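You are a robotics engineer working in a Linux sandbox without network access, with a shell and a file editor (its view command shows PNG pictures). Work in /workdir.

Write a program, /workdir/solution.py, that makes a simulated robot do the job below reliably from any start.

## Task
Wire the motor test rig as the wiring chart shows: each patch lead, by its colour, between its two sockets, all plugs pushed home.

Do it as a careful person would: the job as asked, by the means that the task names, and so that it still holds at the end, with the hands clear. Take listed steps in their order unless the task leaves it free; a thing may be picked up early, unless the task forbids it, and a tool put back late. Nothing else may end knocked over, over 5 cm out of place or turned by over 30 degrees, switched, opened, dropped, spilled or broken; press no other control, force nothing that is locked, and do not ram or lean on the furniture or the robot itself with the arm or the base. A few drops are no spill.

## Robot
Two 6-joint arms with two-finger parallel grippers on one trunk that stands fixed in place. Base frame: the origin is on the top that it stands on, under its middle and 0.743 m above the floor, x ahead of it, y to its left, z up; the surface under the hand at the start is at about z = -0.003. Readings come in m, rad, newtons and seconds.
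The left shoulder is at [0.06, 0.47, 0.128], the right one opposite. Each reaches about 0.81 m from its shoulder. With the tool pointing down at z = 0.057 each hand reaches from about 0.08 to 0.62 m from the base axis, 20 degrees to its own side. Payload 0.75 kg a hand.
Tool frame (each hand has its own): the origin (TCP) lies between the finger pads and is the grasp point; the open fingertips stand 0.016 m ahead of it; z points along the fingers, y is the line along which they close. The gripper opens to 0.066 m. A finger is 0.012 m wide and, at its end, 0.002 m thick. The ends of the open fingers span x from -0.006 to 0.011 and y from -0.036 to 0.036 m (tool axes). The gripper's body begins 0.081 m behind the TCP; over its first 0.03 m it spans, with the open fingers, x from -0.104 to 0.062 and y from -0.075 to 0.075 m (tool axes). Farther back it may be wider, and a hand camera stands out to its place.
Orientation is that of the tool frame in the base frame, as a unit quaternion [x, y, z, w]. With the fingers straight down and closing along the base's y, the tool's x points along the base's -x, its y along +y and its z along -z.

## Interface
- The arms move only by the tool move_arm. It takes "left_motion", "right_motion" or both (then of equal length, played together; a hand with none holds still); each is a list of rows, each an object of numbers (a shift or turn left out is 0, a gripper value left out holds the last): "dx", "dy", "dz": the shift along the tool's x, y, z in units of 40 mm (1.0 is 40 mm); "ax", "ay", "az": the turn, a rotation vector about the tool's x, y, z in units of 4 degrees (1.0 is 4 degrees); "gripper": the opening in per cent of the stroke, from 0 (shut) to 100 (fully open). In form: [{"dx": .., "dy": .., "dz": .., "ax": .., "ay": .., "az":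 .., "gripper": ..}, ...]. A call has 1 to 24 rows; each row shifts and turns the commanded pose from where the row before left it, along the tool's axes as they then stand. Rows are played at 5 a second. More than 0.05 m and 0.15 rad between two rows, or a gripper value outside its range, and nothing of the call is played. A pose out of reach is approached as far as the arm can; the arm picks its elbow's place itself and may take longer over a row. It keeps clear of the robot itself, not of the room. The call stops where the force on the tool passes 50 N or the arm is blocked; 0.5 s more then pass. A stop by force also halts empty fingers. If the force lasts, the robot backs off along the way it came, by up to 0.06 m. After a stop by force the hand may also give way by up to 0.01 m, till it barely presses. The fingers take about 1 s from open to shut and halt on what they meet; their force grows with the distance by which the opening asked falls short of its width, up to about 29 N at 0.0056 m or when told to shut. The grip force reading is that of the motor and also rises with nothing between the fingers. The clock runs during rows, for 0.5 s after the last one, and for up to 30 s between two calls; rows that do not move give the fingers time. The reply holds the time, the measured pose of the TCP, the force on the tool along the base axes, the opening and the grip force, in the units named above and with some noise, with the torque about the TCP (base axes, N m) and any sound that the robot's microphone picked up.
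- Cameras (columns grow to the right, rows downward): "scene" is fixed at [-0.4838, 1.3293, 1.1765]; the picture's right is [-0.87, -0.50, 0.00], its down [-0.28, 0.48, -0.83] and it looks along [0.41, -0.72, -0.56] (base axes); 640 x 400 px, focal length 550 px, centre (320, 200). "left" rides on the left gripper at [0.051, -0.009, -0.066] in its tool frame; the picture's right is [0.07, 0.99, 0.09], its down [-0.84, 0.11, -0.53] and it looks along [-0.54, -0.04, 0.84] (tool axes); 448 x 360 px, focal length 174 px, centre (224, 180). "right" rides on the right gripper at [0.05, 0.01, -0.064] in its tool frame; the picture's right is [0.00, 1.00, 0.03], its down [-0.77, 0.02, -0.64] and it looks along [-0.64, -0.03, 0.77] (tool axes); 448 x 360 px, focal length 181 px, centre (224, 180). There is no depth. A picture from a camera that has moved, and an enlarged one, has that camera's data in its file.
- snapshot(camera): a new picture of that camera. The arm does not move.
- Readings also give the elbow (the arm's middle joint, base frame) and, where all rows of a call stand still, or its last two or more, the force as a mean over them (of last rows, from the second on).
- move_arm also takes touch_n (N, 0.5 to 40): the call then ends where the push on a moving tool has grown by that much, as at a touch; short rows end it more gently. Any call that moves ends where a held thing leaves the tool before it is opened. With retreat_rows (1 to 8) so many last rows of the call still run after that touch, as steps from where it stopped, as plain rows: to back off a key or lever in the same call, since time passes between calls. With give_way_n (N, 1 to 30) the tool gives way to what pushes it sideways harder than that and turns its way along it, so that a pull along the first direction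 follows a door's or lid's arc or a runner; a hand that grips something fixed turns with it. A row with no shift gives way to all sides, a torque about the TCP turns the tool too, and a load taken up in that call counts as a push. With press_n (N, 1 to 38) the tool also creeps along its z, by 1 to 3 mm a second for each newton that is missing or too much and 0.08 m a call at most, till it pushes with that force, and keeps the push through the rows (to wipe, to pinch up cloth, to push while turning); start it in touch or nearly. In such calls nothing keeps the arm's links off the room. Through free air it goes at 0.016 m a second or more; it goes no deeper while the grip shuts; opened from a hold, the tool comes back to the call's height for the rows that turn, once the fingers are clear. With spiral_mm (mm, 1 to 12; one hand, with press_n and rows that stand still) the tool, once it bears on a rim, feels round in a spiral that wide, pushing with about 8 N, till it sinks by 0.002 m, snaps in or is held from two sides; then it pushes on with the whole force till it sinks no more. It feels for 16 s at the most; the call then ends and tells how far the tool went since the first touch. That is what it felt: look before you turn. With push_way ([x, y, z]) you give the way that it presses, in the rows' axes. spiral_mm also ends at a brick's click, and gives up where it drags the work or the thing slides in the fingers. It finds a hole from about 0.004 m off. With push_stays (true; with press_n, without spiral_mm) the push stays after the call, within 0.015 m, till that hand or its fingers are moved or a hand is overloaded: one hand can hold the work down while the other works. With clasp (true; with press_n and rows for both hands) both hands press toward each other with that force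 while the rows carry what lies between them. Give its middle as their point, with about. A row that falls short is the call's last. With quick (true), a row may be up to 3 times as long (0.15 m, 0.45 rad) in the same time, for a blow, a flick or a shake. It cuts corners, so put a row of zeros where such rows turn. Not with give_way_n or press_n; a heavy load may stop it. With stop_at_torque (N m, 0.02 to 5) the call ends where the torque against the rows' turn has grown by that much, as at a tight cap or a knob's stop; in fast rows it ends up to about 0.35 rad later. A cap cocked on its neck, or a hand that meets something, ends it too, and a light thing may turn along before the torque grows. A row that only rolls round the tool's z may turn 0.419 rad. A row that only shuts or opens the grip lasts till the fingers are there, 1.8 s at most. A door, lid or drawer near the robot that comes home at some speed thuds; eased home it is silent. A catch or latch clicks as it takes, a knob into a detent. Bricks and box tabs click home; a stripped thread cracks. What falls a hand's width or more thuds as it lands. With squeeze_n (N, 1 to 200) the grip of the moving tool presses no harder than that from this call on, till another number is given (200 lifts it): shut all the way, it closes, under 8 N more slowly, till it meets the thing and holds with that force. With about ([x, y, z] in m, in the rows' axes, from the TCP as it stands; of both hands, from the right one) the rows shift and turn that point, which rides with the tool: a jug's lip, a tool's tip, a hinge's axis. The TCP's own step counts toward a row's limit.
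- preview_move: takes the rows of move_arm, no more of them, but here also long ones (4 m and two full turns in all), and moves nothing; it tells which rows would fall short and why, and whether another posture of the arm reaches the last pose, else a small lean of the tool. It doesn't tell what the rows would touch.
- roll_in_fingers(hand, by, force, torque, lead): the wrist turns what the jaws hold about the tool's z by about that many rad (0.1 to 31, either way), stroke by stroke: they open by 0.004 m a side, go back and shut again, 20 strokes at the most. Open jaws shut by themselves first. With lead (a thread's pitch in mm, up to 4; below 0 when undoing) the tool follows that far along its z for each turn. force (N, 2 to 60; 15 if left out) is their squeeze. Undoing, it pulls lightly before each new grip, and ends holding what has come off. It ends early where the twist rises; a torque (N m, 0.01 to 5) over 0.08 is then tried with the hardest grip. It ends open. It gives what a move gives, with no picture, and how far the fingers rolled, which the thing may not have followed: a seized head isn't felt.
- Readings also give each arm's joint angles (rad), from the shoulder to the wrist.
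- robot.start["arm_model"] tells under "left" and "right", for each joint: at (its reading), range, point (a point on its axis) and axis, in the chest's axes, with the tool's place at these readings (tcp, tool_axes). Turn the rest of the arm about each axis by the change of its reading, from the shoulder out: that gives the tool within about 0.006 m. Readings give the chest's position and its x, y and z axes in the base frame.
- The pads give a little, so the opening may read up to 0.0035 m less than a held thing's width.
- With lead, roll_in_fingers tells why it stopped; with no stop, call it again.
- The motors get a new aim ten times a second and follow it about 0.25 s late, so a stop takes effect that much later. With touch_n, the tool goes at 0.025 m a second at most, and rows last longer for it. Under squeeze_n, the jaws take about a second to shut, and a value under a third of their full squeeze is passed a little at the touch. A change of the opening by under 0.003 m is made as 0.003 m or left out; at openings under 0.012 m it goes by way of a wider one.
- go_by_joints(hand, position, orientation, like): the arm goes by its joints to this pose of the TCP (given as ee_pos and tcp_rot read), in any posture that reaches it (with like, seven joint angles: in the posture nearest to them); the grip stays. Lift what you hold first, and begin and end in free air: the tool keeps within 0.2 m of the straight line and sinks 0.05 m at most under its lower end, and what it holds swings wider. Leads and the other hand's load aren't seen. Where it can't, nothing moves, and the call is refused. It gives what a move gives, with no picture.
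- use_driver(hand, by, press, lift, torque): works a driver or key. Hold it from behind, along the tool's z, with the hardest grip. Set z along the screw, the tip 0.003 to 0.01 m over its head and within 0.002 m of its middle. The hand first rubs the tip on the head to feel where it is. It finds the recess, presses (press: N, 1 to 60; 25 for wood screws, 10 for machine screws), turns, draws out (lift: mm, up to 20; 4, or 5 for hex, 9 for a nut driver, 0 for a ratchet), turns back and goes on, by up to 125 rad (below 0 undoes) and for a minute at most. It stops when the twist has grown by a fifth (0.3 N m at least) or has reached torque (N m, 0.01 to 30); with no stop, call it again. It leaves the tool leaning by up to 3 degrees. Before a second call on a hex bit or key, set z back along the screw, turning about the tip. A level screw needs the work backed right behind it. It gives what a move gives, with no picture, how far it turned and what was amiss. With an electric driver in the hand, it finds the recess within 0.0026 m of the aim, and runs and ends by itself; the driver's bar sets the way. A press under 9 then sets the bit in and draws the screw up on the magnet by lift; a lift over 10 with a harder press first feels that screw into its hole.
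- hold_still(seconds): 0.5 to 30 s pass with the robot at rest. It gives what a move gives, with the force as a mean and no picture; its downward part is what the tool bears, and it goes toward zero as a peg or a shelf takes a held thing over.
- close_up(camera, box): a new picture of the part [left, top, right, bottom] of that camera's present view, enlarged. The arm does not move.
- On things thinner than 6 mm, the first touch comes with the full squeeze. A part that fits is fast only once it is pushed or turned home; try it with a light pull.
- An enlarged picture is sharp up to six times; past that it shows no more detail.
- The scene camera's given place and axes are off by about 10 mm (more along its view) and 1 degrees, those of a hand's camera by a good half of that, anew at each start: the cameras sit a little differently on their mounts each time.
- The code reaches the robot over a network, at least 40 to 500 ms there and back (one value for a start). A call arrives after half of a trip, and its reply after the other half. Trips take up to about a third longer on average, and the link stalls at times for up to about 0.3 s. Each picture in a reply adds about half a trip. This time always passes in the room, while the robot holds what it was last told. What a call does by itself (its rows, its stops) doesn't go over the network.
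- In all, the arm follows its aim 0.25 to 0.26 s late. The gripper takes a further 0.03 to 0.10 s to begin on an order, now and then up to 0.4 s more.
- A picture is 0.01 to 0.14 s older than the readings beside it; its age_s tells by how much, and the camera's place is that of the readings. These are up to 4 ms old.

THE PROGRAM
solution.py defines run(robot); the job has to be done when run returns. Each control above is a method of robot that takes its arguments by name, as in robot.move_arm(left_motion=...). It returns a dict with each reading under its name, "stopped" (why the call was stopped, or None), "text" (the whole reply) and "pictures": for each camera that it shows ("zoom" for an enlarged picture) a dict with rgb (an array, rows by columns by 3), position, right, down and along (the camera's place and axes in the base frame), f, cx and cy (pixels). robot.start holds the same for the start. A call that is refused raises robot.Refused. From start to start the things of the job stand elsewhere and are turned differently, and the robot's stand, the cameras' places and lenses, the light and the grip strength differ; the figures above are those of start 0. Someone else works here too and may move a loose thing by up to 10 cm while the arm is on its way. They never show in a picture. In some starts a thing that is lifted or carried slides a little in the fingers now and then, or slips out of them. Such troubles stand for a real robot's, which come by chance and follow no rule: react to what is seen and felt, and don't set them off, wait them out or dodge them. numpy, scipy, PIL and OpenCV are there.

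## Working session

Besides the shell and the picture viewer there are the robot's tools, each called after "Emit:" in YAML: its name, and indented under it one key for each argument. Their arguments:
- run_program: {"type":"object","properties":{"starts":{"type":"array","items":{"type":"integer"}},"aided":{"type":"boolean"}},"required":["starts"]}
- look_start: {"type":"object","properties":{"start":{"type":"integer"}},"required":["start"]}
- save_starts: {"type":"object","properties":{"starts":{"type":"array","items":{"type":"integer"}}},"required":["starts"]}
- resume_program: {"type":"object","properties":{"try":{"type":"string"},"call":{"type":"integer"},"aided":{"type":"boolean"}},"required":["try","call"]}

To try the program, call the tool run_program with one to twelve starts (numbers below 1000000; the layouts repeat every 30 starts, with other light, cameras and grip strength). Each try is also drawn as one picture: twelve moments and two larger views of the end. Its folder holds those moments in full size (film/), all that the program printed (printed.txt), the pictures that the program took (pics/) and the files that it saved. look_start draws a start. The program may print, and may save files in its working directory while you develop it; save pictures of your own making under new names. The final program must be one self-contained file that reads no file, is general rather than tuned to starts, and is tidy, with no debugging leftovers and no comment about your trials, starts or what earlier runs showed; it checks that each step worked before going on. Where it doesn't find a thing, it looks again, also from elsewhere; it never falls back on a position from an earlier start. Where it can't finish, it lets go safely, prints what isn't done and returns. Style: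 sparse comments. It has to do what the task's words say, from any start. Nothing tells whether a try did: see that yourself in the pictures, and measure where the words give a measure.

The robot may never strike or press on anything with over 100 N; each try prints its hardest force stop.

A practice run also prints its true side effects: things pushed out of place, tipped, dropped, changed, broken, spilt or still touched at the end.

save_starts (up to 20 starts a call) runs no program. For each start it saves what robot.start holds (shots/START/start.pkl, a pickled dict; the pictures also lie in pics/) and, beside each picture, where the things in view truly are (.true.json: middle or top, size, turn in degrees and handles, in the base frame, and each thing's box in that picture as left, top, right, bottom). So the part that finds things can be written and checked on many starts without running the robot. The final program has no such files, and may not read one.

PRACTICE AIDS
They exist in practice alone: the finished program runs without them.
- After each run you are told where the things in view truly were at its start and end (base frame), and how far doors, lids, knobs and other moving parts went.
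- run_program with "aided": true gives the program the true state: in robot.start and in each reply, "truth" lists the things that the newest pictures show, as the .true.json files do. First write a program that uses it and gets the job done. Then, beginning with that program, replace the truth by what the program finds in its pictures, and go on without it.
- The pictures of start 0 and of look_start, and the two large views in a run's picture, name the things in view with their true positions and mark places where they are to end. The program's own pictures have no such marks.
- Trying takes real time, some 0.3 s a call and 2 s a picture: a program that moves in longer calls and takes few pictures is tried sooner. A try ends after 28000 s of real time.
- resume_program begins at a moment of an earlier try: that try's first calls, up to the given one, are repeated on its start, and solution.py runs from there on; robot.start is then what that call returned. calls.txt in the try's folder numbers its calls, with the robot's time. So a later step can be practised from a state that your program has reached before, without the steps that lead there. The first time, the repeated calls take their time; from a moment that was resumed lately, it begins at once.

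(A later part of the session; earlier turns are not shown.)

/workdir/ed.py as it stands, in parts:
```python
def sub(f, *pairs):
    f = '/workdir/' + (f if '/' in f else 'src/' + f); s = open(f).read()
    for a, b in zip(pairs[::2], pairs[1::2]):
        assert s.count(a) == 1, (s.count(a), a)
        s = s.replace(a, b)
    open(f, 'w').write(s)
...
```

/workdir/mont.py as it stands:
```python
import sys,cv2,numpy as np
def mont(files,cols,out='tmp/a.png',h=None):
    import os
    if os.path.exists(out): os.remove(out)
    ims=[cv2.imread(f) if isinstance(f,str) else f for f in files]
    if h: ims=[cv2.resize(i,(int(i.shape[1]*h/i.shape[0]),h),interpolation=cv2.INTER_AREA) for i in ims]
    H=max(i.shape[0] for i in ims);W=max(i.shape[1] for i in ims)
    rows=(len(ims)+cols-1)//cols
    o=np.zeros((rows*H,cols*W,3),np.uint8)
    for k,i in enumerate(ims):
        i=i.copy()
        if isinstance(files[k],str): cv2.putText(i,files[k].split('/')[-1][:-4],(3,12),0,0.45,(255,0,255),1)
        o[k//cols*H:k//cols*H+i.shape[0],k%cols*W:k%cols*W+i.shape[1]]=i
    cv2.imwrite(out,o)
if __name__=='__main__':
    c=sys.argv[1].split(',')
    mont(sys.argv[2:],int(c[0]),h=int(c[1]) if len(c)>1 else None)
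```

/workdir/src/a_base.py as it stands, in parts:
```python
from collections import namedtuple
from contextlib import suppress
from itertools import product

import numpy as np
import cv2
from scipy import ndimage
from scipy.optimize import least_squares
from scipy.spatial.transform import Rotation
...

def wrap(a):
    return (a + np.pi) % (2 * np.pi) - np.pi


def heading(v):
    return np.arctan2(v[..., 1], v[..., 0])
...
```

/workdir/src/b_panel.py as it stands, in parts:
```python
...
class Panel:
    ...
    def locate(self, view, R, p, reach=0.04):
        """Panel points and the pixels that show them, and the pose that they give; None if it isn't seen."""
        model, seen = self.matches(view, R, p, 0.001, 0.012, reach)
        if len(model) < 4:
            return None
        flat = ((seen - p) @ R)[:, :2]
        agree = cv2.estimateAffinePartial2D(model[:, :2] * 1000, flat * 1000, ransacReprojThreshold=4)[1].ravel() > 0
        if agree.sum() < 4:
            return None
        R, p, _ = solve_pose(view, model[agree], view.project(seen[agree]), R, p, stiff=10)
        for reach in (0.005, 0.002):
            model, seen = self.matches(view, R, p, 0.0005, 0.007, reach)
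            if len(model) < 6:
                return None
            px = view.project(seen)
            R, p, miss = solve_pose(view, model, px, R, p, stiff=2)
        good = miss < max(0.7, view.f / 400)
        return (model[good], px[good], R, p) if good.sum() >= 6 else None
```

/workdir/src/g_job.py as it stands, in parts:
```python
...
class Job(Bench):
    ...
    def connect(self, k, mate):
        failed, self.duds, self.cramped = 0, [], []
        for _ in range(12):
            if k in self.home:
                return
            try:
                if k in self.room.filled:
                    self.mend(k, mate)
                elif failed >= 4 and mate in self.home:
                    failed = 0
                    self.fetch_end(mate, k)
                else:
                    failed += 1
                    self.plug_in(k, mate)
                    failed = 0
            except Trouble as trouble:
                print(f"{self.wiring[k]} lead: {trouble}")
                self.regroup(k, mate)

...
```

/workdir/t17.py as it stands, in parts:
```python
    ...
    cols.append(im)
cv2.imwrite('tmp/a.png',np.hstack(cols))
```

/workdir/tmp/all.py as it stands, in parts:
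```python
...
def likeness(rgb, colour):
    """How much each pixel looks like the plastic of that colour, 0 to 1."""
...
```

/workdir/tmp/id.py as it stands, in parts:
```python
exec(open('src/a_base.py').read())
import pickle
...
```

```bash
cd /workdir && cat src/c_arm.py; sed -n 1,58p src/d_plug.py
```

```text
STROKE = 0.066
# The joints' springs (N m/rad), and how far they sag under the arm's weight and stick by friction (rad).
STIFFNESS = np.array([43, 240, 220, 78, 60, 10.4])
SAG = np.array([0, 24, 12, 10, 10, 0]) / 1000
STICK, LOADED_STICK = np.array([[3.5, 4, 6, 2, 1.5, 5], [0, 9, 0, 0, 0, 0]]) / 1000
# Spread of what is calibrated: joint zeros, sag, the camera's turn and place, the base's turn and place.
SPREAD = np.r_[[0.04] * 6, [0.008] * 4, [0.01] * 3, [0.006] * 3, [0.008] * 3, [0.002] * 3]
# The panel in a picture: a point of it, that point and the panel's axes in the camera's frame, and how sure these are.
Sighting = namedtuple("Sighting", "view mid seen axes weight count")


class Trouble(Exception):
    pass


class Arm:
    """One arm, with poses corrected by its calibration."""

    def __init__(self, robot, side):
        self.robot, self.side = robot, side
        model = robot.start["arm_model"][side]
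        self.shoulder = np.array(model["point"][1]) + robot.start["chest position"]
        self.out = np.sign(self.shoulder[1])
        flip = np.sign(model["axis"][0][2])
        self.signs = np.array([flip, 1, 1, flip, 1, flip])
        self.errors = np.zeros(len(SPREAD))
        self.lens = View(robot.start["pictures"][side])
        axes = np.array(model["tool_axes"])
        self.mount = axes @ (self.lens.p - robot.start[side + "_ee_pos"]), axes @ self.lens.R
        # The plug in the fingers, the side (in x) on which its lead leaves them, where that ends, and whether it is plugged in there.
        self.pair, self.held, self.outlet, self.far_end, self.tied = [self], None, 0, None, False
        self.read(robot.start)
        self.aim, self.drag = self.raw, np.zeros(6)

    def read(self, reply):
        self.reply = reply
        self.q = np.delete(reply[self.side + "_joint angles"], 2) * self.signs
        self.raw = np.array(reply[self.side + "_ee_pos"]), forward(self.shoulder, self.q)[1]
        self.width = reply[self.side + "_width"]
        self.squeeze = reply[self.side + "_grip_force"]
        self.force = np.array(reply[self.side + "_contact_force"])
        self.p, self.R = self.true(*self.raw, self.q)

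    @property
    def plug(self):
        return self.held.moved(self.p, self.R)

    def load(self, q):
        """The weight's torque on each joint, as a share of the most that it gets."""
        _, fore, R = links(self.shoulder, q)
        twist = np.cross(UP, R[..., 2])
        elbow = dot(4 * fore[..., 2] + 0.7 * R[..., 2], level(q[..., 0]))
        return np.stack([0 * elbow, (elbow + 7 * np.sin(q[..., 1] + KINK)) / 10, elbow / 5,
                         dot(twist, fore[..., 2]), dot(twist, fore[..., 1]), 0 * elbow], -1)

    def correction(self, q, errors=None):
        e = self.errors if errors is None else errors
        p, R = forward(self.shoulder, q)
        p1, R1 = forward(self.shoulder, q + e[:6] + np.r_[0, e[6:10], 0] * self.load(q))
        base = rot(e[16:19])
        turn = base @ R1 @ back(R)
        return turn, self.shoulder + apply(base, p1 - self.shoulder) + e[19:22] - apply(turn, p)

    def true(self, p, R, q):
        turn, shift = self.correction(q)
        return apply(turn, p) + shift, turn @ R

    def pose(self, q):
        return self.true(*forward(self.shoulder, q), q)

    def joints(self, p, R):
        """Joint readings at which the tool truly has this pose."""
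        q = inverse(self.shoulder, p, R)
        for _ in range(3):
            turn, shift = self.correction(q)
            q = inverse(self.shoulder, apply(back(turn), p - shift), back(turn) @ R)
        return q

    def leeway(self, q):
        """How far a posture is from the limits, one of which keeps the upper arm over the table."""
        overhang = self.out * np.sin(q[..., 0]) * np.sin(q[..., 1])
        return np.minimum(np.minimum(q - Q_LOW, Q_HIGH - q).min(-1), 0.2 - overhang)

    def camera(self, q, p, R, errors=None):
        e = self.errors if errors is None else errors
        turn, shift = self.correction(q, e)
        return turn @ (p + R @ e[13:16]) + shift, turn @ R @ rot(e[10:13])

    def look(self, points=None):
        """A picture from the hand's camera, enlarged to just hold `points`."""
        if points is None:
            view = View(self.robot.snapshot(camera=self.side)["pictures"][self.side])
        else:
            self.lens.p, self.lens.R = self.camera(self.q, self.raw[0] + self.raw[1] @ self.mount[0], self.raw[1] @ self.mount[1])
            size = self.lens.size
            px = np.clip(self.lens.project(points), 0, size)
            half = size * np.clip((np.ptp(px, axis=0) / size).max(), 1 / 6, 0.99) / 2
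            mid = np.clip((px.min(0) + px.max(0)) / 2, half, size - half)
            box = [int(round(k)) for k in np.r_[mid - half, mid + half]]
            view = View(self.robot.close_up(camera=self.side, box=box)["pictures"]["zoom"])
        view.arm, view.raw = self, (self.q, view.p, view.R)
        view.hands = [(arm.p, arm.R, arm.width) for arm in self.pair]
        view.p, view.R = self.camera(*view.raw)
        return view

    def call(self, control, **arguments):
        try:
            reply = getattr(self.robot, control)(**arguments)
        except self.robot.Refused as refusal:
            raise Trouble(f"a move was refused: {refusal}")
        for arm in self.pair:
            arm.read(reply)
        return reply["stopped"]

    def renew_aim(self):
        """Rows are relative, so the aim that they count from is set anew from time to time."""
        p, R = forward(self.shoulder, self.ahead(self.q, 0))
        self.call("go_by_joints", hand=self.side, position=p.tolist(), orientation=Rotation.from_matrix(R).as_quat().tolist(),
                  like=np.insert(self.q * self.signs, 2, 0).tolist())
        self.aim = p, R

    def play(self, aims, opening=None, **options):
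        """Gives the joints these aims, one a row, and a moment to come to rest."""
        poses = [self.aim]
        for q in aims:
            (p0, R0), (p, R) = poses[-1], forward(self.shoulder, q)
            turn = rotvec(R0.T @ R)
            n = int(max(norm(p - p0) / 0.048, norm(turn) / 0.145)) + 1
            poses += [(p0 + (p - p0) * k / n, R0 @ rot(turn * k / n)) for k in range(1, n + 1)]
        poses.append(poses[-1])
        for first in range(1, len(poses), 24):
            rows, part = [], poses[first:first + 24]
            for (p0, R0), (p, R) in zip(poses[first - 1:], part):
                step = np.r_[R0.T @ (p - p0) / 0.04, np.degrees(rotvec(R0.T @ R)) / 4]
                rows.append(dict(zip(("dx", "dy", "dz", "ax", "ay", "az"), np.round(step, 5).tolist())))
                if opening is not None:
                    rows[-1]["gripper"] = float(np.clip(100 * opening / STROKE, 0, 100))
            if self.call("move_arm", **{self.side + "_motion": rows}, **options):
                why, self.aim = self.reply["stopped"], self.raw
                raise Trouble(f"the {self.side} arm was stopped: {why}")
            if len(aims) and "out of reach" in self.reply["text"]:
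                self.aim = forward(self.shoulder, self.ahead(self.q, 0))
                raise Trouble(f"the {self.side} arm fell short")
            self.aim = part[-1]

    def ahead(self, q, drag):
        """The aims that bring the joints to q; drag is 1 for a joint on its way up, -1 on its way down."""
        load = self.load(q)
        return q - SAG * load + drag * (STICK + LOADED_STICK * np.abs(load))

    def follow(self, path, **options):
        aims = []
        for last, q in zip([self.q, *path], path):
            self.drag = np.clip(self.drag + (q - last) / 0.003, -1, 1)
            aims.append(self.ahead(q, self.drag))
        self.play(aims, **options)

    def straight(self, q0, q1, step=0.03):
        """Joint path on which the tool moves in a line while the wrist turns the way that it can."""
        p0, p1 = self.pose(np.array([q0, q1]))[0]
        n = int(max(norm(p1 - p0) / step, norm(q1 - q0) / 0.16)) + 1
        for _ in range(4):
            t = np.linspace(0, 1, n + 1)
            R = self.pose(q0 + times(t, q1 - q0))[1]
            most = norm(rotvec(back(R[:-1]) @ R[1:])).max()
            if most < 0.115:
                break
            n = int(n * most / 0.11) + 1
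        return self.joints(p0 + times(t, p1 - p0), R)[1:]

    def line(self, p, R=None, step=0.03, **options):
        goal = self.joints(p, self.R if R is None else R)
        if self.leeway(goal) < -0.15:
            raise Trouble(f"the {self.side} arm doesn't reach there")
        self.follow(self.straight(self.q, goal, step), **options)

    def withdraw(self, shift):
        """Shifts the tool by that much, or by as much of it as is in reach."""
        for share in (1, 0.75, 0.5, 0.25):
            if self.leeway(self.joints(self.p + share * shift, self.R)) > -0.15:
                return self.line(self.p + share * shift, step=0.01)

    def levers(self, point):
        """How `point` of the tool moves with each joint."""
        p, R = self.pose(self.q + np.eye(7, 6) * 1e-5)
        X = p + R @ point
        return (X[:6] - X[6]).T / 1e-5

    def settle(self, p, R, point=(0, 0, 0.012), within=0.001, height=None, tries=14):
        """Brings `point` of the tool to where the pose puts it; the wrist, which sticks least, does the last of it."""
        goal, extra = self.joints(p, R), np.zeros(6)
        height = height or within
        for attempt in range(tries + 1):
            miss = p + R @ point - self.p - self.R @ point
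            if norm(flat(miss)) < within and abs(miss[2]) < height and norm(rotvec(R.T @ self.R)) < 0.035:
                return True
            if attempt == tries:
                return False
            now, levers = inverse(self.shoulder, *self.raw), self.levers(point)
            need = goal - now
            moving = np.abs(need) > (0.006, 0.012, 0.018, 0, 0, 0)
            moving[1] |= abs(miss[2]) > 0.8 * height
            step = need * moving
            free = moving * np.array([1, 1, 1, 1, 1, 0])
            rows = slice(3 if moving[1] else 2)
            lever = levers[rows] * free
            step += lever.T @ np.linalg.solve(lever @ lever.T + 1e-3 * np.eye(len(lever)), (miss - levers @ step)[rows])
            self.drag = np.clip(step / 0.002, -1, 1)
            self.play([self.ahead(now + step, 0.8 * self.drag) + extra * moving])
            short = now + step - inverse(self.shoulder, *self.raw)
            extra = np.clip(extra + moving * short * (0.4, 0.8, 0.4, 0.25, 0.25, 0.25), -0.02, 0.02)

    def grip(self, opening, **options):
        self.play([], opening=opening, **options)

    def facing(self, eye, target, roll=0.0, off=rad(14)):
        """Tool pose with the camera at `eye` and `target` just clear of the fingertips in its picture."""
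        R = swing(-UP, unit(target - eye)) @ tool_axes(heading(eye - self.shoulder) + roll) @ rot_y(off)
        return eye - apply(R, self.mount[0]), R


def calibrate(arms, sightings, rig):
    """Fits both arms' errors and the rig's place, turn and size to sightings of the panel."""
    n = len(SPREAD)

    def miss(x, sighting):
        view, mid, seen, axes, weight, _ = sighting
        k = 5 + n * arms.index(view.arm)
        p, R = view.arm.camera(*view.raw, x[k:k + n] * SPREAD)
        turn = rot_z(x[3])
        return np.r_[(p + x[4] * (R @ seen - turn @ mid) - x[:3]) / 0.0003, rotvec(R @ axes @ turn.T) * weight]

    def all_misses(x):
        return np.concatenate([miss(x, s) for s in sightings] + [x[5:], [(x[4] - 1) / 0.08]])

    x = np.r_[rig.p, rig.yaw, rig.scale, np.concatenate([arm.errors / SPREAD for arm in arms])]
    fit = least_squares(all_misses, x, x_scale="jac", max_nfev=6)
    fit = least_squares(all_misses, fit.x, x_scale="jac", loss="soft_l1", f_scale=2.0, max_nfev=4)
    rig.p, rig.yaw, rig.scale = fit.x[:3], fit.x[3], fit.x[4]
    for arm, errors in zip(arms, fit.x[5:].reshape(2, n)):
        arm.errors = errors * SPREAD
        arm.read(arm.reply)
    return 0.0003 * np.median(np.linalg.norm(fit.fun[:6 * len(sightings)].reshape(-1, 6)[:, :3], axis=1))


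class Rig:
    def __init__(self):
        self.p, self.yaw, self.scale, self.panel, self.stood = np.array([0.3, 0.0, 0.04]), 0.0, 1.0, None, None

    @property
    def R(self):
        return rot_z(self.yaw)

    @property
    def table(self):
        return self.p[2] - 0.045 * self.scale

    def world(self, X):
        return self.p + self.scale * np.asarray(X) @ self.R.T

    def local(self, X):
        return (np.asarray(X) - self.p) @ self.R / self.scale

    def beside(self, X):
        """How far these points are from the rig's outline, seen from above."""
        return self.scale * box_distance(flat(self.local(X)), (0.1, 0.14, 1))

    def sight(self, view, reach, turn=0.0):
        found = self.panel.locate(view, rot_z(self.yaw + turn), view.p + (self.p - view.p) / self.scale, reach)
        if found is None:
            return None
        model, _, R, p = found
        mid = model.mean(0)
        weight = 1 / np.hypot(0.001, 0.0003 / (np.linalg.svd(model - mid)[1][1] + 1e-6))
        return Sighting(view, mid, view.R.T @ (p + R @ mid - view.p), view.R.T @ R, weight, len(model))

    def shown(self, sighting, X):
        """Where a sighting puts point X of the panel."""
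        return sighting.view.p + self.scale * sighting.view.R @ (sighting.seen + sighting.axes @ (X - sighting.mid))


COLOURS = ("red", "yellow", "green", "white", "blue", "black")
# A plug at scale 1, measured along its axis from the barrel's face.
PIN, PIN_R, BARREL, BARREL_R, TAIL = 0.017, 0.002, 0.028, 0.0065, 0.040
MIDDLE = -0.015
# A lead's length between its plugs' tails, and how far apart these are taken.
LEAD, TETHER = 0.27, 0.21
# The scores from which an outline counts as seen, and as plainly seen.
SEEN, PLAIN = 0.48, 0.55


def ramp(x, low, high):
    return np.clip((x - low) / (high - low), 0, 1)


def likeness(rgb, colour):
    """How much each pixel looks like the plastic of that colour, 0 to 1."""
    r, g, b = np.moveaxis(rgb.astype(np.float32), -1, 0)
    top, low = np.maximum(np.maximum(r, g), b) + 8, np.minimum(np.minimum(r, g), b) + 8
    if colour == "red":
        return ramp((r - np.maximum(g, b)) / top, 0.33, 0.55)
    if colour == "yellow":
        return ramp((r - b) / top, 0.5, 0.8) * ramp(g / top, 0.42, 0.55)
    if colour == "green":
        return ramp((g - r) / top, 0.15, 0.4) * ramp((g - b) / top, 0.03, 0.2)
    if colour == "blue":
        return ramp((b - np.maximum(r, g)) / top, 0.15, 0.33)
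    if colour == "white":
        return ramp(low / top, 0.55, 0.9) * ramp(low, 60, 220)
    return ramp(top, 120, 55) * ramp((top - low) / (top + 10), 0.3, 0.14)


class Plug:
    def __init__(self, colour, face, way, scale, score=0.0):
        self.colour, self.face, self.way, self.scale, self.score = colour, np.asarray(face, float), unit(way), scale, score

    def at(self, t):
        return self.face + times(t * self.scale, self.way)

    def width(self, t):
        return 2 * self.scale * np.interp(t, (-TAIL, -0.0345, -BARREL, 0, 0.001), (0.0026, 0.0034, BARREL_R, BARREL_R, PIN_R))

    def moved(self, p, R):
        return Plug(self.colour, p + apply(R, self.face), apply(R, self.way), self.scale, self.score)

    def seen_from(self, p, R):
        return self.moved(-apply(back(R), p), back(R))

    def reversed(self):
        return Plug(self.colour, self.at(2 * MIDDLE), -self.way, self.scale)

    def surroundings(self, margin=0.012):
        return np.vstack([patch(self.at(t), margin) for t in (PIN, -TAIL)])

    def grasp(self, across, angle, along, depth):
        """Tool pose that closes `across` the plug at `along`, the fingers at `angle` to its axis and `depth` past it."""
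        R = frame(self.way, np.cross(across, self.way)) @ rot_y(-angle)
```

```bash
cd /workdir && cat > tmp/e.py <<'EOF'
import sys; sys.path.insert(0, '.')
from ed import *
sub('src/a_base.py',
'''from collections import namedtuple
''', '''"""Wires the motor test rig as its chart shows."""
from collections import namedtuple
''',
'''import numpy as np
import cv2
''', '''import cv2
import numpy as np
''',
'''def wrap(a):
    return (a + np.pi) % (2 * np.pi) - np.pi


''', '')
sub('src/b_panel.py', 'flat = ((seen - p) @ R)[:, :2]', 'on_panel = ((seen - p) @ R)[:, :2]', 'flat * 1000', 'on_panel * 1000')
sub('src/c_arm.py', '''        self.squeeze = reply[self.side + "_grip_force"]
''', '')
sub('src/g_job.py', '''            except Trouble as trouble:
                print(f"{self''', '''            except (Trouble, ValueError) as trouble:
                print(f"{self''',
'''    except Trouble as trouble:
        print(f"Stopped''', '''    except (Trouble, ValueError) as trouble:
        print(f"Stopped''')
EOF
./py tmp/e.py; grep -n "squeeze\b\|wrap(" exp/*.py fake.py | cut -c1-160; sed -i "s/\([a-z]*\)\.squeeze\b/\1.reply[\1.side + '_grip_force']/" exp/hooks.py; sed -n 60,223p src/d_plug.py | grep -n '#\|"""'; (./py fake.py "range(4,6)"; HK=1 RE=1 ./py fake.py "range(2,3)") 2>&1 | grep -E "trial|HOOK|TROUB|Error" | head; cat src/*.py > solution.py; python3 -c "import solution; print(solution.run)"; rm -rf old/src10; cp -r src old/src10; md5sum solution.py
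```

```text
exp/hooks.py:17:after(Arm, 'grip', lambda r, arm, opening, **kw: opening == 0 and log('  shut', arm.side, arm.width, arm.squeeze))
4:    """Points on a plug's outline and its direction there, each as along, sideways and round the rim."""
23:    """Which points a finger of either hand hides from the camera."""
35:    """A picture's thin edges, each as the square of its normal in complex numbers."""
44:    """One picture, prepared for judging where a plug of one colour is."""
52:        # White and black take on the hue of whatever lights them, so their colour counts for little.
56:        """For each pose, how well the picture bears out each point of the outline that is in sight."""
73:        # Seen end on, the outline shrinks to a few pixels and proves little.
80:    """Searches the plug's pose round a guess; `shifts` and `turns` are the vectors by which it may be off."""
81:    # Two cameras never quite agree; the second one gives way.
91:    # Differential evolution, from coarse to fine; the herd is thinned at each stage.
106:    """The first of these, unless another is better by the margin."""
117:    """The share of the barrel that shows the plug's colour."""
124:    """Plugs that the picture might show on the level of `centre`; they may point either way."""
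140:    """Searches round a pose that looks much the same in the last picture, but is nearer and has its tail raised."""
148:    """The plug that lies where the guess does, pointing either way, if the picture shows all of it; else None."""
159:    """A loose plug's pose from a second picture as well; it may prove to lie on another level, aslant or the other way round."""
trial 4 rig [ 0.324 -0.003  0.04 ] home 12 {'pick': 13} sim 1114 calls 535 cpu 17
trial 5 rig [ 0.364 -0.068  0.042] home 12 {'pick': 13} sim 1075 calls 517 cpu 16
trial 2 rig [ 0.295 -0.026  0.035] home 6 {'pick': 0} sim 990 calls 495 cpu 30
<function run at 0x7f5d5294f740>
2d104eb9cd822f44682bddc5541f9fb1  solution.py
```

```bash
cd /workdir && grep -n "'RE'" -A8 fake.py | cut -c1-220 | head -24
```

```text
60:    if os.environ.get('RE'):
61-        for k,m in job.order():
62-            job.room.filled.add(k)
63-            try: (job.replug(k,m,rig.p[2]) if m in job.room.filled else job.fetch_end(k,m))
64-            except Trouble as e: print('   T',k,e,[(a.q,a.p) for a in job.arms if a.held],traceback.extract_tb(sys.exc_info()[2])[-3].line); job.regroup(k,m); job.room.filled.add(k)
65-    else: job.wire()
66-    print('trial',n,'rig',rig.p,'home',len(job.home),count,'sim %.0f calls %d cpu %.0f'%(rb.t,rb.n,time.time()-t),flush=True)
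67-if __name__=='__main__':
68-    if os.environ.get('HK'): exec(open('/workdir/exp/hooks.py').read(),G); G.update(dump=lambda *a,**k:0,draw=lambda *a:0,scene=lambda *a:0,save_state=lambda *a:0)
```

```bash
cd /workdir && md5sum solution.py && cat src/*.py | md5sum && ls runs | tail -2
```

```text
2d104eb9cd822f44682bddc5541f9fb1  solution.py
2d104eb9cd822f44682bddc5541f9fb1  -
063_start95
065_start69
```

Emit:
run_program:
  starts: [20,21,22,23,24,25,26,27,28,29]

```text
start 20: the program ran to its end; ended at 1749 s after 994 calls; force stops 0; side effects: none; picture: runs/066_start20/film.png
truly, at the start (base frame, m): red patch lead middle [0.449, -0.283, -0.004]; red banana plug middle [0.38, -0.223, -0.001], turned 56.0 degrees; red banana plug middle [0.465, -0.172, -0.001], turned 8.0 degrees; yellow patch lead middle [0.221, 0.264, -0.004]; yellow banana plug middle [0.177, 0.145, -0.001], turned -9.0 degrees; yellow banana plug middle [0.293, 0.209, -0.001], turned -7.0 degrees; green patch lead middle [0.351, -0.452, -0.004]; green banana plug middle [0.36, -0.349, -0.001], turned -22.0 degrees; green banana plug middle [0.411, -0.379, -0.001], turned -2.0 degrees; white patch lead middle [0.563, 0.234, -0.004]; white banana plug middle [0.589, 0.117, -0.001], turned -10.0 degrees; blue patch lead middle [0.388, 0.231, -0.004]; blue banana plug middle [0.366, 0.135, -0.001], turned -1.0 degrees; blue banana plug middle [0.408, 0.134, -0.001], turned -1.0 degrees; black patch lead middle [0.215, -0.341, -0.004]; black banana plug middle [0.128, -0.26, -0.001], turned 31.0 degrees
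truly, at the end (base frame, m): red patch lead middle [0.264, 0.026, 0.106]; red banana plug middle [0.318, -0.025, 0.05], turned 121.0 degrees; red banana plug middle [0.224, -0.011, 0.05], turned 170.0 degrees; yellow patch lead middle [0.292, 0.002, 0.067]; yellow banana plug middle [0.331, 0.063, 0.05], turned 120.0 degrees; yellow banana plug middle [0.311, -0.069, 0.05], turned 35.0 degrees; green patch lead middle [0.271, 0.049, 0.07]; green banana plug middle [0.238, 0.078, 0.05], turned -58.0 degrees; green banana plug middle [0.325, 0.02, 0.05], turned 151.0 degrees; white patch lead middle [0.201, -0.028, 0.072]; white banana plug middle [0.211, -0.099, 0.05], turned -179.0 degrees; white banana plug middle [0.231, 0.034, 0.05], turned 51.0 degrees; blue patch lead middle [0.257, -0.148, 0.065]; blue banana plug middle [0.304, -0.114, 0.05], turned 79.0 degrees; blue banana plug middle [0.204, -0.143, 0.05], turned 132.0 degrees; black patch lead middle [0.262, -0.12, 0.074]
blue lead: no free way for the left arm
All leads are plugged in as the chart shows.

start 21: the program ran to its end; ended at 1962 s after 1164 calls; force stops 0; side effects: none; picture: runs/066_start21/film.png
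truly, at the start (base frame, m): red patch lead middle [0.304, -0.435, 0.002]; red banana plug middle [0.281, -0.334, 0.005], turned -6.0 degrees; red banana plug middle [0.334, -0.341, 0.005], turned 8.0 degrees; yellow patch lead middle [0.284, 0.218, 0.002]; yellow banana plug middle [0.183, 0.185, 0.005], turned -33.0 degrees; yellow banana plug middle [0.262, 0.106, 0.005], turned -37.0 degrees; green patch lead middle [0.439, -0.406, 0.002]; green banana plug middle [0.387, -0.31, 0.005], turned 11.0 degrees; green banana plug middle [0.485, -0.308, 0.005], turned -5.0 degrees; white patch lead middle [0.511, 0.191, 0.002]; white banana plug middle [0.442, 0.169, 0.005], turned -24.0 degrees; white banana plug middle [0.437, 0.1, 0.005], turned -42.0 degrees; blue patch lead middle [0.393, 0.23, 0.002]; blue banana plug middle [0.369, 0.128, 0.005], turned -9.0 degrees; blue banana plug middle [0.395, 0.137, 0.005], turned -15.0 degrees; black patch lead middle [0.087, -0.227, 0.002]
truly, at the end (base frame, m): red patch lead middle [0.312, -0.007, 0.122]; red banana plug middle [0.368, -0.059, 0.06], turned 70.0 degrees; red banana plug middle [0.266, -0.049, 0.06], turned 111.0 degrees; yellow patch lead middle [0.353, -0.014, 0.077]; yellow banana plug middle [0.376, 0.038, 0.06], turned -112.0 degrees; yellow banana plug middle [0.364, -0.106, 0.06], turned 98.0 degrees; green patch lead middle [0.307, -0.02, 0.094]; green banana plug middle [0.372, -0.009, 0.06], turned 73.0 degrees; green banana plug middle [0.275, 0.047, 0.06], turned 141.0 degrees; white patch lead middle [0.239, -0.077, 0.074]; white banana plug middle [0.271, 0.0, 0.06], turned 14.0 degrees; white banana plug middle [0.258, -0.146, 0.06], turned 63.0 degrees; blue patch lead middle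 [0.304, -0.135, 0.087]; blue banana plug middle [0.359, -0.155, 0.06], turned -125.0 degrees; blue banana plug middle [0.253, -0.193, 0.06], turned -14.0 degrees; black patch lead middle [0.315, -0.137, 0.091]
All leads are plugged in as the chart shows.

start 22: the program ran to its end; ended at 1537 s after 911 calls; force stops 0; side effects: none; picture: runs/066_start22/film.png
truly, at the start (base frame, m): red patch lead middle [0.378, -0.409, -0.002]; red banana plug middle [0.324, -0.334, 0.001], turned 18.0 degrees; red banana plug middle [0.349, -0.307, 0.001], turned 26.0 degrees; yellow patch lead middle [0.157, 0.133, -0.002]; yellow banana plug middle [0.055, 0.093, 0.001], turned -59.0 degrees; yellow banana plug middle [0.143, 0.023, 0.001], turned -32.0 degrees; green patch lead middle [0.427, -0.306, -0.002]; green banana plug middle [0.35, -0.23, 0.001], turned 36.0 degrees; green banana plug middle [0.451, -0.201, 0.001], turned -4.0 degrees; white patch lead middle [0.432, 0.287, 0.001]; white banana plug middle [0.431, 0.221, 0.001], turned 16.0 degrees; white banana plug middle [0.426, 0.178, 0.001], turned 21.0 degrees; blue patch lead middle [0.371, 0.293, -0.002]; blue banana plug middle [0.344, 0.205, 0.001], turned -29.0 degrees; blue banana plug middle [0.374, 0.191, 0.001], turned -3.0 degrees; black patch lead middle [0.03, -0.238, -0.002]
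truly, at the end (base frame, m): red patch lead middle [0.253, 0.029, 0.095]; red banana plug middle [0.326, -0.011, 0.054], turned -35.0 degrees; red banana plug middle [0.226, -0.01, 0.054], turned 128.0 degrees; yellow patch lead middle [0.348, -0.009, 0.086]; yellow banana plug middle [0.326, -0.058, 0.054], turned -178.0 degrees; yellow banana plug middle [0.327, 0.084, 0.054], turned 33.0 degrees; green patch lead middle [0.266, 0.031, 0.076]; green banana plug middle [0.327, 0.037, 0.054], turned 49.0 degrees; green banana plug middle [0.227, 0.085, 0.054], turned -61.0 degrees; white patch lead middle [0.182, -0.03, 0.12]; white banana plug middle [0.225, -0.105, 0.055], turned -2.0 degrees; white banana plug middle [0.226, 0.038, 0.055], turned 60.0 degrees; blue patch lead middle [0.266, -0.109, 0.067]; blue banana plug middle [0.225, -0.152, 0.054], turned -53.0 degrees; blue banana plug middle [0.325, -0.106, 0.054], turned 164.0 degrees; black patch lead middle [0.3, -0.078, 0.096]
All leads are plugged in as the chart shows.

start 23: the program ran to its end; ended at 1793 s after 1074 calls; force stops 0; side effects: none; picture: runs/066_start23/film.png
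truly, at the start (base frame, m): red patch lead middle [0.279, -0.357, -0.006]; red banana plug middle [0.237, -0.279, -0.003], turned 8.0 degrees; red banana plug middle [0.271, -0.252, -0.003], turned 13.0 degrees; yellow patch lead middle [0.181, 0.249, -0.005]; yellow banana plug middle [0.236, 0.186, -0.003], turned -2.0 degrees; yellow banana plug middle [0.177, 0.15, -0.003], turned 4.0 degrees; green patch lead middle [0.414, -0.299, -0.006]; green banana plug middle [0.326, -0.258, -0.003], turned 28.0 degrees; green banana plug middle [0.402, -0.186, -0.003], turned 25.0 degrees; white patch lead middle [0.347, 0.304, -0.006]; white banana plug middle [0.396, 0.229, -0.003], turned 27.0 degrees; white banana plug middle [0.386, 0.214, -0.003], turned 16.0 degrees; blue patch lead middle [0.296, 0.247, -0.006]; blue banana plug middle [0.237, 0.151, -0.003], turned -36.0 degrees; blue banana plug middle [0.33, 0.163, -0.003], turned -9.0 degrees; black patch lead middle [0.164, -0.271, -0.006]
truly, at the end (base frame, m): red patch lead middle [0.304, -0.006, 0.068]; red banana plug middle [0.228, -0.014, 0.045], turned 179.0 degrees; red banana plug middle [0.318, -0.007, 0.045], turned -100.0 degrees; yellow patch lead middle [0.327, 0.02, 0.059]; yellow banana plug middle [0.321, -0.049, 0.045], turned 174.0 degrees; yellow banana plug middle [0.312, 0.078, 0.045], turned -48.0 degrees; green patch lead middle [0.241, 0.015, 0.075]; green banana plug middle [0.222, 0.072, 0.045], turned -156.0 degrees; green banana plug middle [0.315, 0.036, 0.045], turned -115.0 degrees; white patch lead middle [0.267, -0.022, 0.067]; white banana plug middle [0.234, -0.099, 0.045], turned 97.0 degrees; white banana plug middle [0.225, 0.03, 0.045], turned 137.0 degrees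; blue patch lead middle [0.252, -0.121, 0.072]; blue banana plug middle [0.324, -0.093, 0.045], turned -25.0 degrees; blue banana plug middle [0.237, -0.141, 0.045], turned 3.0 degrees; black patch lead middle [0.254, -0.131, 0.094]
black lead: the plug isn't where it was
All leads are plugged in as the chart shows.

start 24: the program ran to its end; ended at 1566 s after 899 calls; force stops 0; side effects: none; picture: runs/066_start24/film.png
truly, at the start (base frame, m): red patch lead middle [0.349, -0.342, -0.001]; red banana plug middle [0.378, -0.234, 0.003], turned -39.0 degrees; red banana plug middle [0.42, -0.29, 0.003], turned -22.0 degrees; yellow patch lead middle [0.239, 0.332, -0.001]; yellow banana plug middle [0.195, 0.209, 0.003], turned -16.0 degrees; yellow banana plug middle [0.287, 0.274, 0.003], turned 0.0 degrees; green patch lead middle [0.465, -0.251, -0.001]; green banana plug middle [0.441, -0.145, 0.003], turned -3.0 degrees; green banana plug middle [0.484, -0.168, 0.003], turned 17.0 degrees; white patch lead middle [0.534, 0.281, 0.002]; white banana plug middle [0.452, 0.211, 0.003], turned -59.0 degrees; white banana plug middle [0.466, 0.244, 0.003], turned -76.0 degrees; blue patch lead middle [0.36, 0.326, -0.001]; blue banana plug middle [0.32, 0.242, 0.003], turned -8.0 degrees; blue banana plug middle [0.376, 0.229, 0.003], turned 23.0 degrees; black patch lead middle [0.269, -0.323, -0.001]
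truly, at the end (base frame, m): red patch lead middle [0.275, 0.038, 0.073]; red banana plug middle [0.332, -0.006, 0.053], turned 33.0 degrees; red banana plug middle [0.237, 0.004, 0.053], turned 112.0 degrees; yellow patch lead middle [0.313, 0.034, 0.081]; yellow banana plug middle [0.34, 0.084, 0.053], turned 105.0 degrees; yellow banana plug middle [0.328, -0.049, 0.053], turned 178.0 degrees; green patch lead middle [0.314, 0.09, 0.077]; green banana plug middle [0.246, 0.093, 0.053], turned -150.0 degrees; green banana plug middle [0.336, 0.04, 0.053], turned 107.0 degrees; white patch lead middle [0.189, -0.019, 0.093]; white banana plug middle [0.229, -0.086, 0.053], turned 8.0 degrees; white banana plug middle [0.242, 0.049, 0.053], turned 43.0 degrees; blue patch lead middle [0.274, -0.136, 0.067]; blue banana plug middle [0.323, -0.095, 0.053], turned 124.0 degrees; blue banana plug middle [0.225, -0.13, 0.053], turned 20.0 degrees; black patch lead middle [0.246, -0.11, 0.111]
All leads are plugged in as the chart shows.

start 25: the program ran to its end; ended at 1925 s after 939 calls; force stops 0; side effects: none; picture: runs/066_start25/film.png
truly, at the start (base frame, m): red patch lead middle [0.408, -0.347, -0.001]; red banana plug middle [0.31, -0.305, 0.002], turned 50.0 degrees; red banana plug middle [0.376, -0.257, 0.002], turned 60.0 degrees; yellow patch lead middle [0.354, 0.288, 0.002]; yellow banana plug middle [0.272, 0.228, 0.002], turned -32.0 degrees; yellow banana plug middle [0.365, 0.177, 0.002], turned -4.0 degrees; green patch lead middle [0.504, -0.387, -0.001]; green banana plug middle [0.467, -0.296, 0.002], turned 15.0 degrees; green banana plug middle [0.486, -0.298, 0.002], turned 26.0 degrees; white patch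 lead middle [0.417, 0.293, 0.003]; white banana plug middle [0.439, 0.205, 0.003], turned 22.0 degrees; white banana plug middle [0.49, 0.227, 0.002], turned 30.0 degrees; blue patch lead middle [0.372, 0.257, 0.0]; blue banana plug middle [0.35, 0.161, 0.002], turned -1.0 degrees; blue banana plug middle [0.393, 0.161, 0.002], turned 0.0 degrees; black patch lead middle [0.261, -0.365, -0.001]
truly, at the end (base frame, m): red patch lead middle [0.279, -0.049, 0.089]; red banana plug middle [0.268, -0.032, 0.051], turned 136.0 degrees; red banana plug middle [0.357, -0.016, 0.051], turned -85.0 degrees; yellow patch lead middle [0.391, -0.004, 0.07]; yellow banana plug middle [0.341, 0.069, 0.051], turned 135.0 degrees; yellow banana plug middle [0.365, -0.057, 0.051], turned 93.0 degrees; green patch lead middle [0.291, 0.006, 0.066]; green banana plug middle [0.252, 0.052, 0.051], turned 177.0 degrees; green banana plug middle [0.349, 0.027, 0.051], turned 80.0 degrees; white patch lead middle [0.245, -0.06, 0.068]; white banana plug middle [0.26, 0.011, 0.051], turned 14.0 degrees; white banana plug middle [0.283, -0.117, 0.051], turned 127.0 degrees; blue patch lead middle [0.312, -0.105, 0.071]; blue banana plug middle [0.291, -0.158, 0.051], turned -139.0 degrees; blue banana plug middle [0.373, -0.101, 0.051], turned -93.0 degrees; black patch lead middle [0.317, -0.126, 0.068]
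All leads are plugged in as the chart shows.

start 26: the program ran to its end; ended at 2152 s after 1155 calls; force stops 0; side effects: none; picture: runs/066_start26/film.png
truly, at the start (base frame, m): red patch lead middle [0.336, -0.361, -0.004]; red banana plug middle [0.338, -0.272, -0.001], turned -21.0 degrees; red banana plug middle [0.371, -0.266, -0.001], turned -8.0 degrees; yellow patch lead middle [0.291, 0.224, -0.003]; yellow banana plug middle [0.223, 0.158, -0.001], turned -38.0 degrees; yellow banana plug middle [0.256, 0.132, -0.001], turned -37.0 degrees; green patch lead middle [0.403, -0.394, -0.004]; green banana plug middle [0.427, -0.296, -0.001], turned 12.0 degrees; green banana plug middle [0.461, -0.336, -0.001], turned -29.0 degrees; white patch lead middle [0.446, 0.181, -0.004]; white banana plug middle [0.44, 0.089, -0.001], turned 1.0 degrees; white banana plug middle [0.456, 0.084, -0.001], turned -2.0 degrees; blue patch lead middle [0.339, 0.198, -0.004]; blue banana plug middle [0.306, 0.096, -0.001], turned 11.0 degrees; blue banana plug middle [0.363, 0.119, -0.001], turned -11.0 degrees; black patch lead middle [0.228, -0.405, -0.004]
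truly, at the end (base frame, m): red patch lead middle [0.357, -0.04, 0.105]; red banana plug middle [0.32, -0.078, 0.046], turned -85.0 degrees; red banana plug middle [0.408, -0.086, 0.046], turned 98.0 degrees; yellow patch lead middle [0.423, -0.077, 0.06]; yellow banana plug middle [0.416, -0.002, 0.046], turned -2.0 degrees; yellow banana plug middle [0.405, -0.127, 0.046], turned -109.0 degrees; green patch lead middle [0.365, -0.027, 0.135]; green banana plug middle [0.412, -0.043, 0.046], turned 84.0 degrees; green banana plug middle [0.327, 0.006, 0.046], turned 104.0 degrees; white patch lead middle [0.284, -0.093, 0.067]; white banana plug middle [0.312, -0.162, 0.046], turned -76.0 degrees; white banana plug middle [0.324, -0.035, 0.046], turned 104.0 degrees; blue patch lead middle [0.333, -0.19, 0.063]; blue banana plug middle [0.401, -0.17, 0.046], turned -159.0 degrees; blue banana plug middle [0.308, -0.203, 0.046], turned 25.0 degrees; black patch lead middle [0.373, -0.136, 0.095]
All leads are plugged in as the chart shows.

start 27: the program ran to its end; ended at 1853 s after 1091 calls; force stops 0; side effects: none; picture: runs/066_start27/film.png
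truly, at the start (base frame, m): red patch lead middle [0.42, -0.327, -0.002]; red banana plug middle [0.359, -0.237, -0.003], turned 37.0 degrees; red banana plug middle [0.359, -0.276, -0.003], turned 60.0 degrees; yellow patch lead middle [0.142, 0.249, -0.007]; yellow banana plug middle [0.151, 0.151, -0.003], turned 24.0 degrees; yellow banana plug middle [0.223, 0.174, -0.003], turned 36.0 degrees; green patch lead middle [0.496, -0.384, -0.007]; green banana plug middle [0.454, -0.288, -0.003], turned 4.0 degrees; green banana plug middle [0.52, -0.289, -0.003], turned 21.0 degrees; white patch lead middle [0.378, 0.294, -0.007]; white banana plug middle [0.384, 0.185, -0.003], turned 12.0 degrees; white banana plug middle [0.444, 0.225, -0.003], turned 41.0 degrees; blue patch lead middle [0.297, 0.283, -0.007]; blue banana plug middle [0.287, 0.188, -0.003], turned -15.0 degrees; blue banana plug middle [0.33, 0.2, -0.003], turned 20.0 degrees; black patch lead middle [0.334, -0.335, -0.007]
truly, at the end (base frame, m): red patch lead middle [0.348, -0.045, 0.077]; red banana plug middle [0.386, -0.018, 0.049], turned 145.0 degrees; red banana plug middle [0.287, -0.024, 0.049], turned 138.0 degrees; yellow patch lead middle [0.384, -0.002, 0.067]; yellow banana plug middle [0.38, 0.075, 0.049], turned -83.0 degrees; yellow banana plug middle [0.388, -0.064, 0.049], turned 64.0 degrees; green patch lead middle [0.322, 0.012, 0.073]; green banana plug middle [0.383, 0.029, 0.049], turned 152.0 degrees; green banana plug middle [0.281, 0.069, 0.049], turned -96.0 degrees; white patch lead middle [0.299, -0.062, 0.067]; white banana plug middle [0.292, -0.118, 0.049], turned -67.0 degrees; white banana plug middle [0.284, 0.024, 0.049], turned 119.0 degrees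; blue patch lead middle [0.353, -0.119, 0.063]; blue banana plug middle [0.391, -0.112, 0.049], turned 73.0 degrees; blue banana plug middle [0.295, -0.164, 0.049], turned 35.0 degrees; black patch lead middle [0.344, -0.132, 0.078]
white lead: too little of the plug is free for the other hand
green lead: the plug isn't where it was
All leads are plugged in as the chart shows.

start 28: the program ran to its end; ended at 1580 s after 964 calls; force stops 0; side effects: none; picture: runs/066_start28/film.png
truly, at the start (base frame, m): red patch lead middle [0.397, -0.368, 0.0]; red banana plug middle [0.387, -0.264, 0.003], turned -31.0 degrees; red banana plug middle [0.438, -0.295, 0.003], turned 22.0 degrees; yellow patch lead middle [0.108, 0.131, 0.0]; yellow banana plug middle [0.13, 0.026, 0.003], turned 26.0 degrees; yellow banana plug middle [0.168, 0.064, 0.003], turned 16.0 degrees; green patch lead middle [0.533, -0.353, 0.0]; green banana plug middle [0.465, -0.292, 0.004], turned 24.0 degrees; green banana plug middle [0.507, -0.249, 0.003], turned 22.0 degrees; white patch lead middle [0.497, 0.27, 0.0]; white banana plug middle [0.419, 0.219, 0.003], turned -33.0 degrees; white banana plug middle [0.46, 0.168, 0.003], turned -28.0 degrees; blue patch lead middle [0.322, 0.192, 0.0]; blue banana plug middle [0.346, 0.083, 0.003], turned 26.0 degrees; blue banana plug middle [0.425, 0.165, 0.003], turned 57.0 degrees; black patch lead middle [0.278, -0.377, 0.0]
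truly, at the end (base frame, m): red patch lead middle [0.34, -0.059, 0.13]; red banana plug middle [0.41, -0.065, 0.053], turned -74.0 degrees; red banana plug middle [0.317, -0.065, 0.053], turned 143.0 degrees; yellow patch lead middle [0.381, -0.053, 0.073]; yellow banana plug middle [0.41, 0.025, 0.053], turned 18.0 degrees; yellow banana plug middle [0.411, -0.108, 0.053], turned 154.0 degrees; green patch lead middle [0.336, -0.017, 0.078]; green banana plug middle [0.411, -0.019, 0.053], turned 61.0 degrees; green banana plug middle [0.316, 0.024, 0.053], turned 113.0 degrees; white patch lead middle [0.291, -0.088, 0.068]; white banana plug middle [0.316, -0.019, 0.053], turned -3.0 degrees; white banana plug middle [0.317, -0.154, 0.053], turned 127.0 degrees; blue patch lead middle [0.353, -0.145, 0.072]; blue banana plug middle [0.411, -0.154, 0.053], turned 19.0 degrees; blue banana plug middle [0.317, -0.197, 0.053], turned 15.0 degrees; black patch lead middle [0.342, -0.186, 0.083]
All leads are plugged in as the chart shows.

start 29: the program ran to its end; ended at 2133 s after 1172 calls; force stops 0; side effects: none; picture: runs/066_start29/film.png
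truly, at the start (base frame, m): red patch lead middle [0.209, -0.351, -0.006]; red banana plug middle [0.19, -0.26, -0.003], turned -26.0 degrees; red banana plug middle [0.288, -0.269, -0.003], turned -34.0 degrees; yellow patch lead middle [0.136, 0.215, -0.006]; yellow banana plug middle [0.154, 0.11, -0.003], turned -3.0 degrees; green patch lead middle [0.381, -0.418, -0.006]; green banana plug middle [0.355, -0.328, -0.003], turned 8.0 degrees; green banana plug middle [0.377, -0.321, -0.003], turned 6.0 degrees; white patch lead middle [0.413, 0.259, -0.006]; white banana plug middle [0.408, 0.162, -0.003], turned 22.0 degrees; white banana plug middle [0.425, 0.17, -0.003], turned -4.0 degrees; blue patch lead middle [0.347, 0.234, -0.006]; blue banana plug middle [0.297, 0.153, -0.003], turned -4.0 degrees; blue banana plug middle [0.373, 0.129, -0.003], turned 0.0 degrees; black patch lead middle [0.032, -0.212, -0.006]; black banana plug middle [0.079, -0.129, -0.003], turned -38.0 degrees
truly, at the end (base frame, m): red patch lead middle [0.264, -0.012, 0.089]; red banana plug middle [0.321, -0.049, 0.045], turned -18.0 degrees; red banana plug middle [0.232, -0.037, 0.045], turned 125.0 degrees; yellow patch lead middle [0.289, -0.022, 0.06]; yellow banana plug middle [0.333, 0.036, 0.045], turned 114.0 degrees; yellow banana plug middle [0.316, -0.091, 0.045], turned -131.0 degrees; green patch lead middle [0.312, 0.04, 0.119]; green banana plug middle [0.328, -0.006, 0.045], turned -30.0 degrees; green banana plug middle [0.244, 0.048, 0.045], turned 156.0 degrees; white patch lead middle [0.229, -0.073, 0.065]; white banana plug middle [0.22, -0.121, 0.045], turned 12.0 degrees; white banana plug middle [0.238, 0.007, 0.045], turned 82.0 degrees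; blue patch lead middle [0.255, -0.113, 0.066]; blue banana plug middle [0.214, -0.163, 0.045], turned -22.0 degrees; blue banana plug middle [0.31, -0.134, 0.045], turned 93.0 degrees; black patch lead middle [0.26, -0.128, 0.069]
white lead: the plug isn't seen in the right hand
white lead: the plug isn't where it was
All leads are plugged in as the chart shows.
```

```bash
cd /workdir && cat > t23.py <<'EOF'
from dev import *
# last close views that have a black plug in their middle
ims=[]
for D in sorted(glob.glob(f'runs/{sys.argv[1]}_*')):
    fs=sorted(glob.glob(D+'/pics/*_zoom.png'),key=lambda f:int(os.path.basename(f).split('_')[0]))[-19:]
    sc=[]
    for f in fs:
        im=cv2.imread(f); h,w=im.shape[:2]; c=im[int(h*.3):int(h*.7),int(w*.35):int(w*.65),::-1]
        m=cv2.erode(np.uint8(likeness(cv2.blur(c,(5,5)),'black')>0.5),np.ones((h//24,h//24))); sc.append(m.mean())
    idx=sorted(np.argsort(sc)[::-1][:int(sys.argv[2])])
    print(D[-7:],[(i-19,round(sc[i],3)) for i in idx])
    for i in idx:
        im=cv2.imread(fs[i]); h,w=im.shape[:2]; r=int(h*.3); c=cv2.resize(im[h//2-r:h//2+r,w//2-r:w//2+r],(300,300),interpolation=cv2.INTER_CUBIC)
        c=(255*(c/255.)**0.6).astype(np.uint8); cv2.putText(c,D[-2:]+' %d'%(i-19),(2,16),0,0.6,(255,0,255),2); ims.append(c)
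while len(ims)%6: ims.append(ims[0]*0)
cv2.imwrite('tmp/a.png',np.vstack([np.hstack(ims[k:k+6]) for k in range(0,len(ims),6)]))
EOF
./py t23.py 066 3; ls runs/066_start20/film
```

```text
start20 [(np.int64(-17), np.float64(0.03)), (np.int64(-12), np.float64(0.043)), (np.int64(-7), np.float64(0.051))]
start21 [(np.int64(-16), np.float64(0.015)), (np.int64(-14), np.float64(0.004)), (np.int64(-9), np.float64(0.045))]
start22 [(np.int64(-17), np.float64(0.042)), (np.int64(-12), np.float64(0.123)), (np.int64(-7), np.float64(0.078))]
start23 [(np.int64(-16), np.float64(0.086)), (np.int64(-9), np.float64(0.057)), (np.int64(-7), np.float64(0.018))]
start24 [(np.int64(-18), np.float64(0.194)), (np.int64(-12), np.float64(0.033)), (np.int64(-7), np.float64(0.037))]
start25 [(np.int64(-13), np.float64(0.041)), (np.int64(-12), np.float64(0.127)), (np.int64(-10), np.float64(0.138))]
start26 [(np.int64(-12), np.float64(0.019)), (np.int64(-7), np.float64(0.018)), (np.int64(-6), np.float64(0.012))]
start27 [(np.int64(-13), np.float64(0.05)), (np.int64(-8), np.float64(0.014)), (np.int64(-7), np.float64(0.106))]
start28 [(np.int64(-17), np.float64(0.085)), (np.int64(-12), np.float64(0.069)), (np.int64(-7), np.float64(0.06))]
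start29 [(np.int64(-17), np.float64(0.047)), (np.int64(-12), np.float64(0.043)), (np.int64(-7), np.float64(0.08))]
00_0s.png
01_51s.png
02_102s.png
03_179s.png
04_299s.png
05_418s.png
06_635s.png
07_829s.png
08_1025s.png
09_1262s.png
10_1476s.png
11_1749s.png
```

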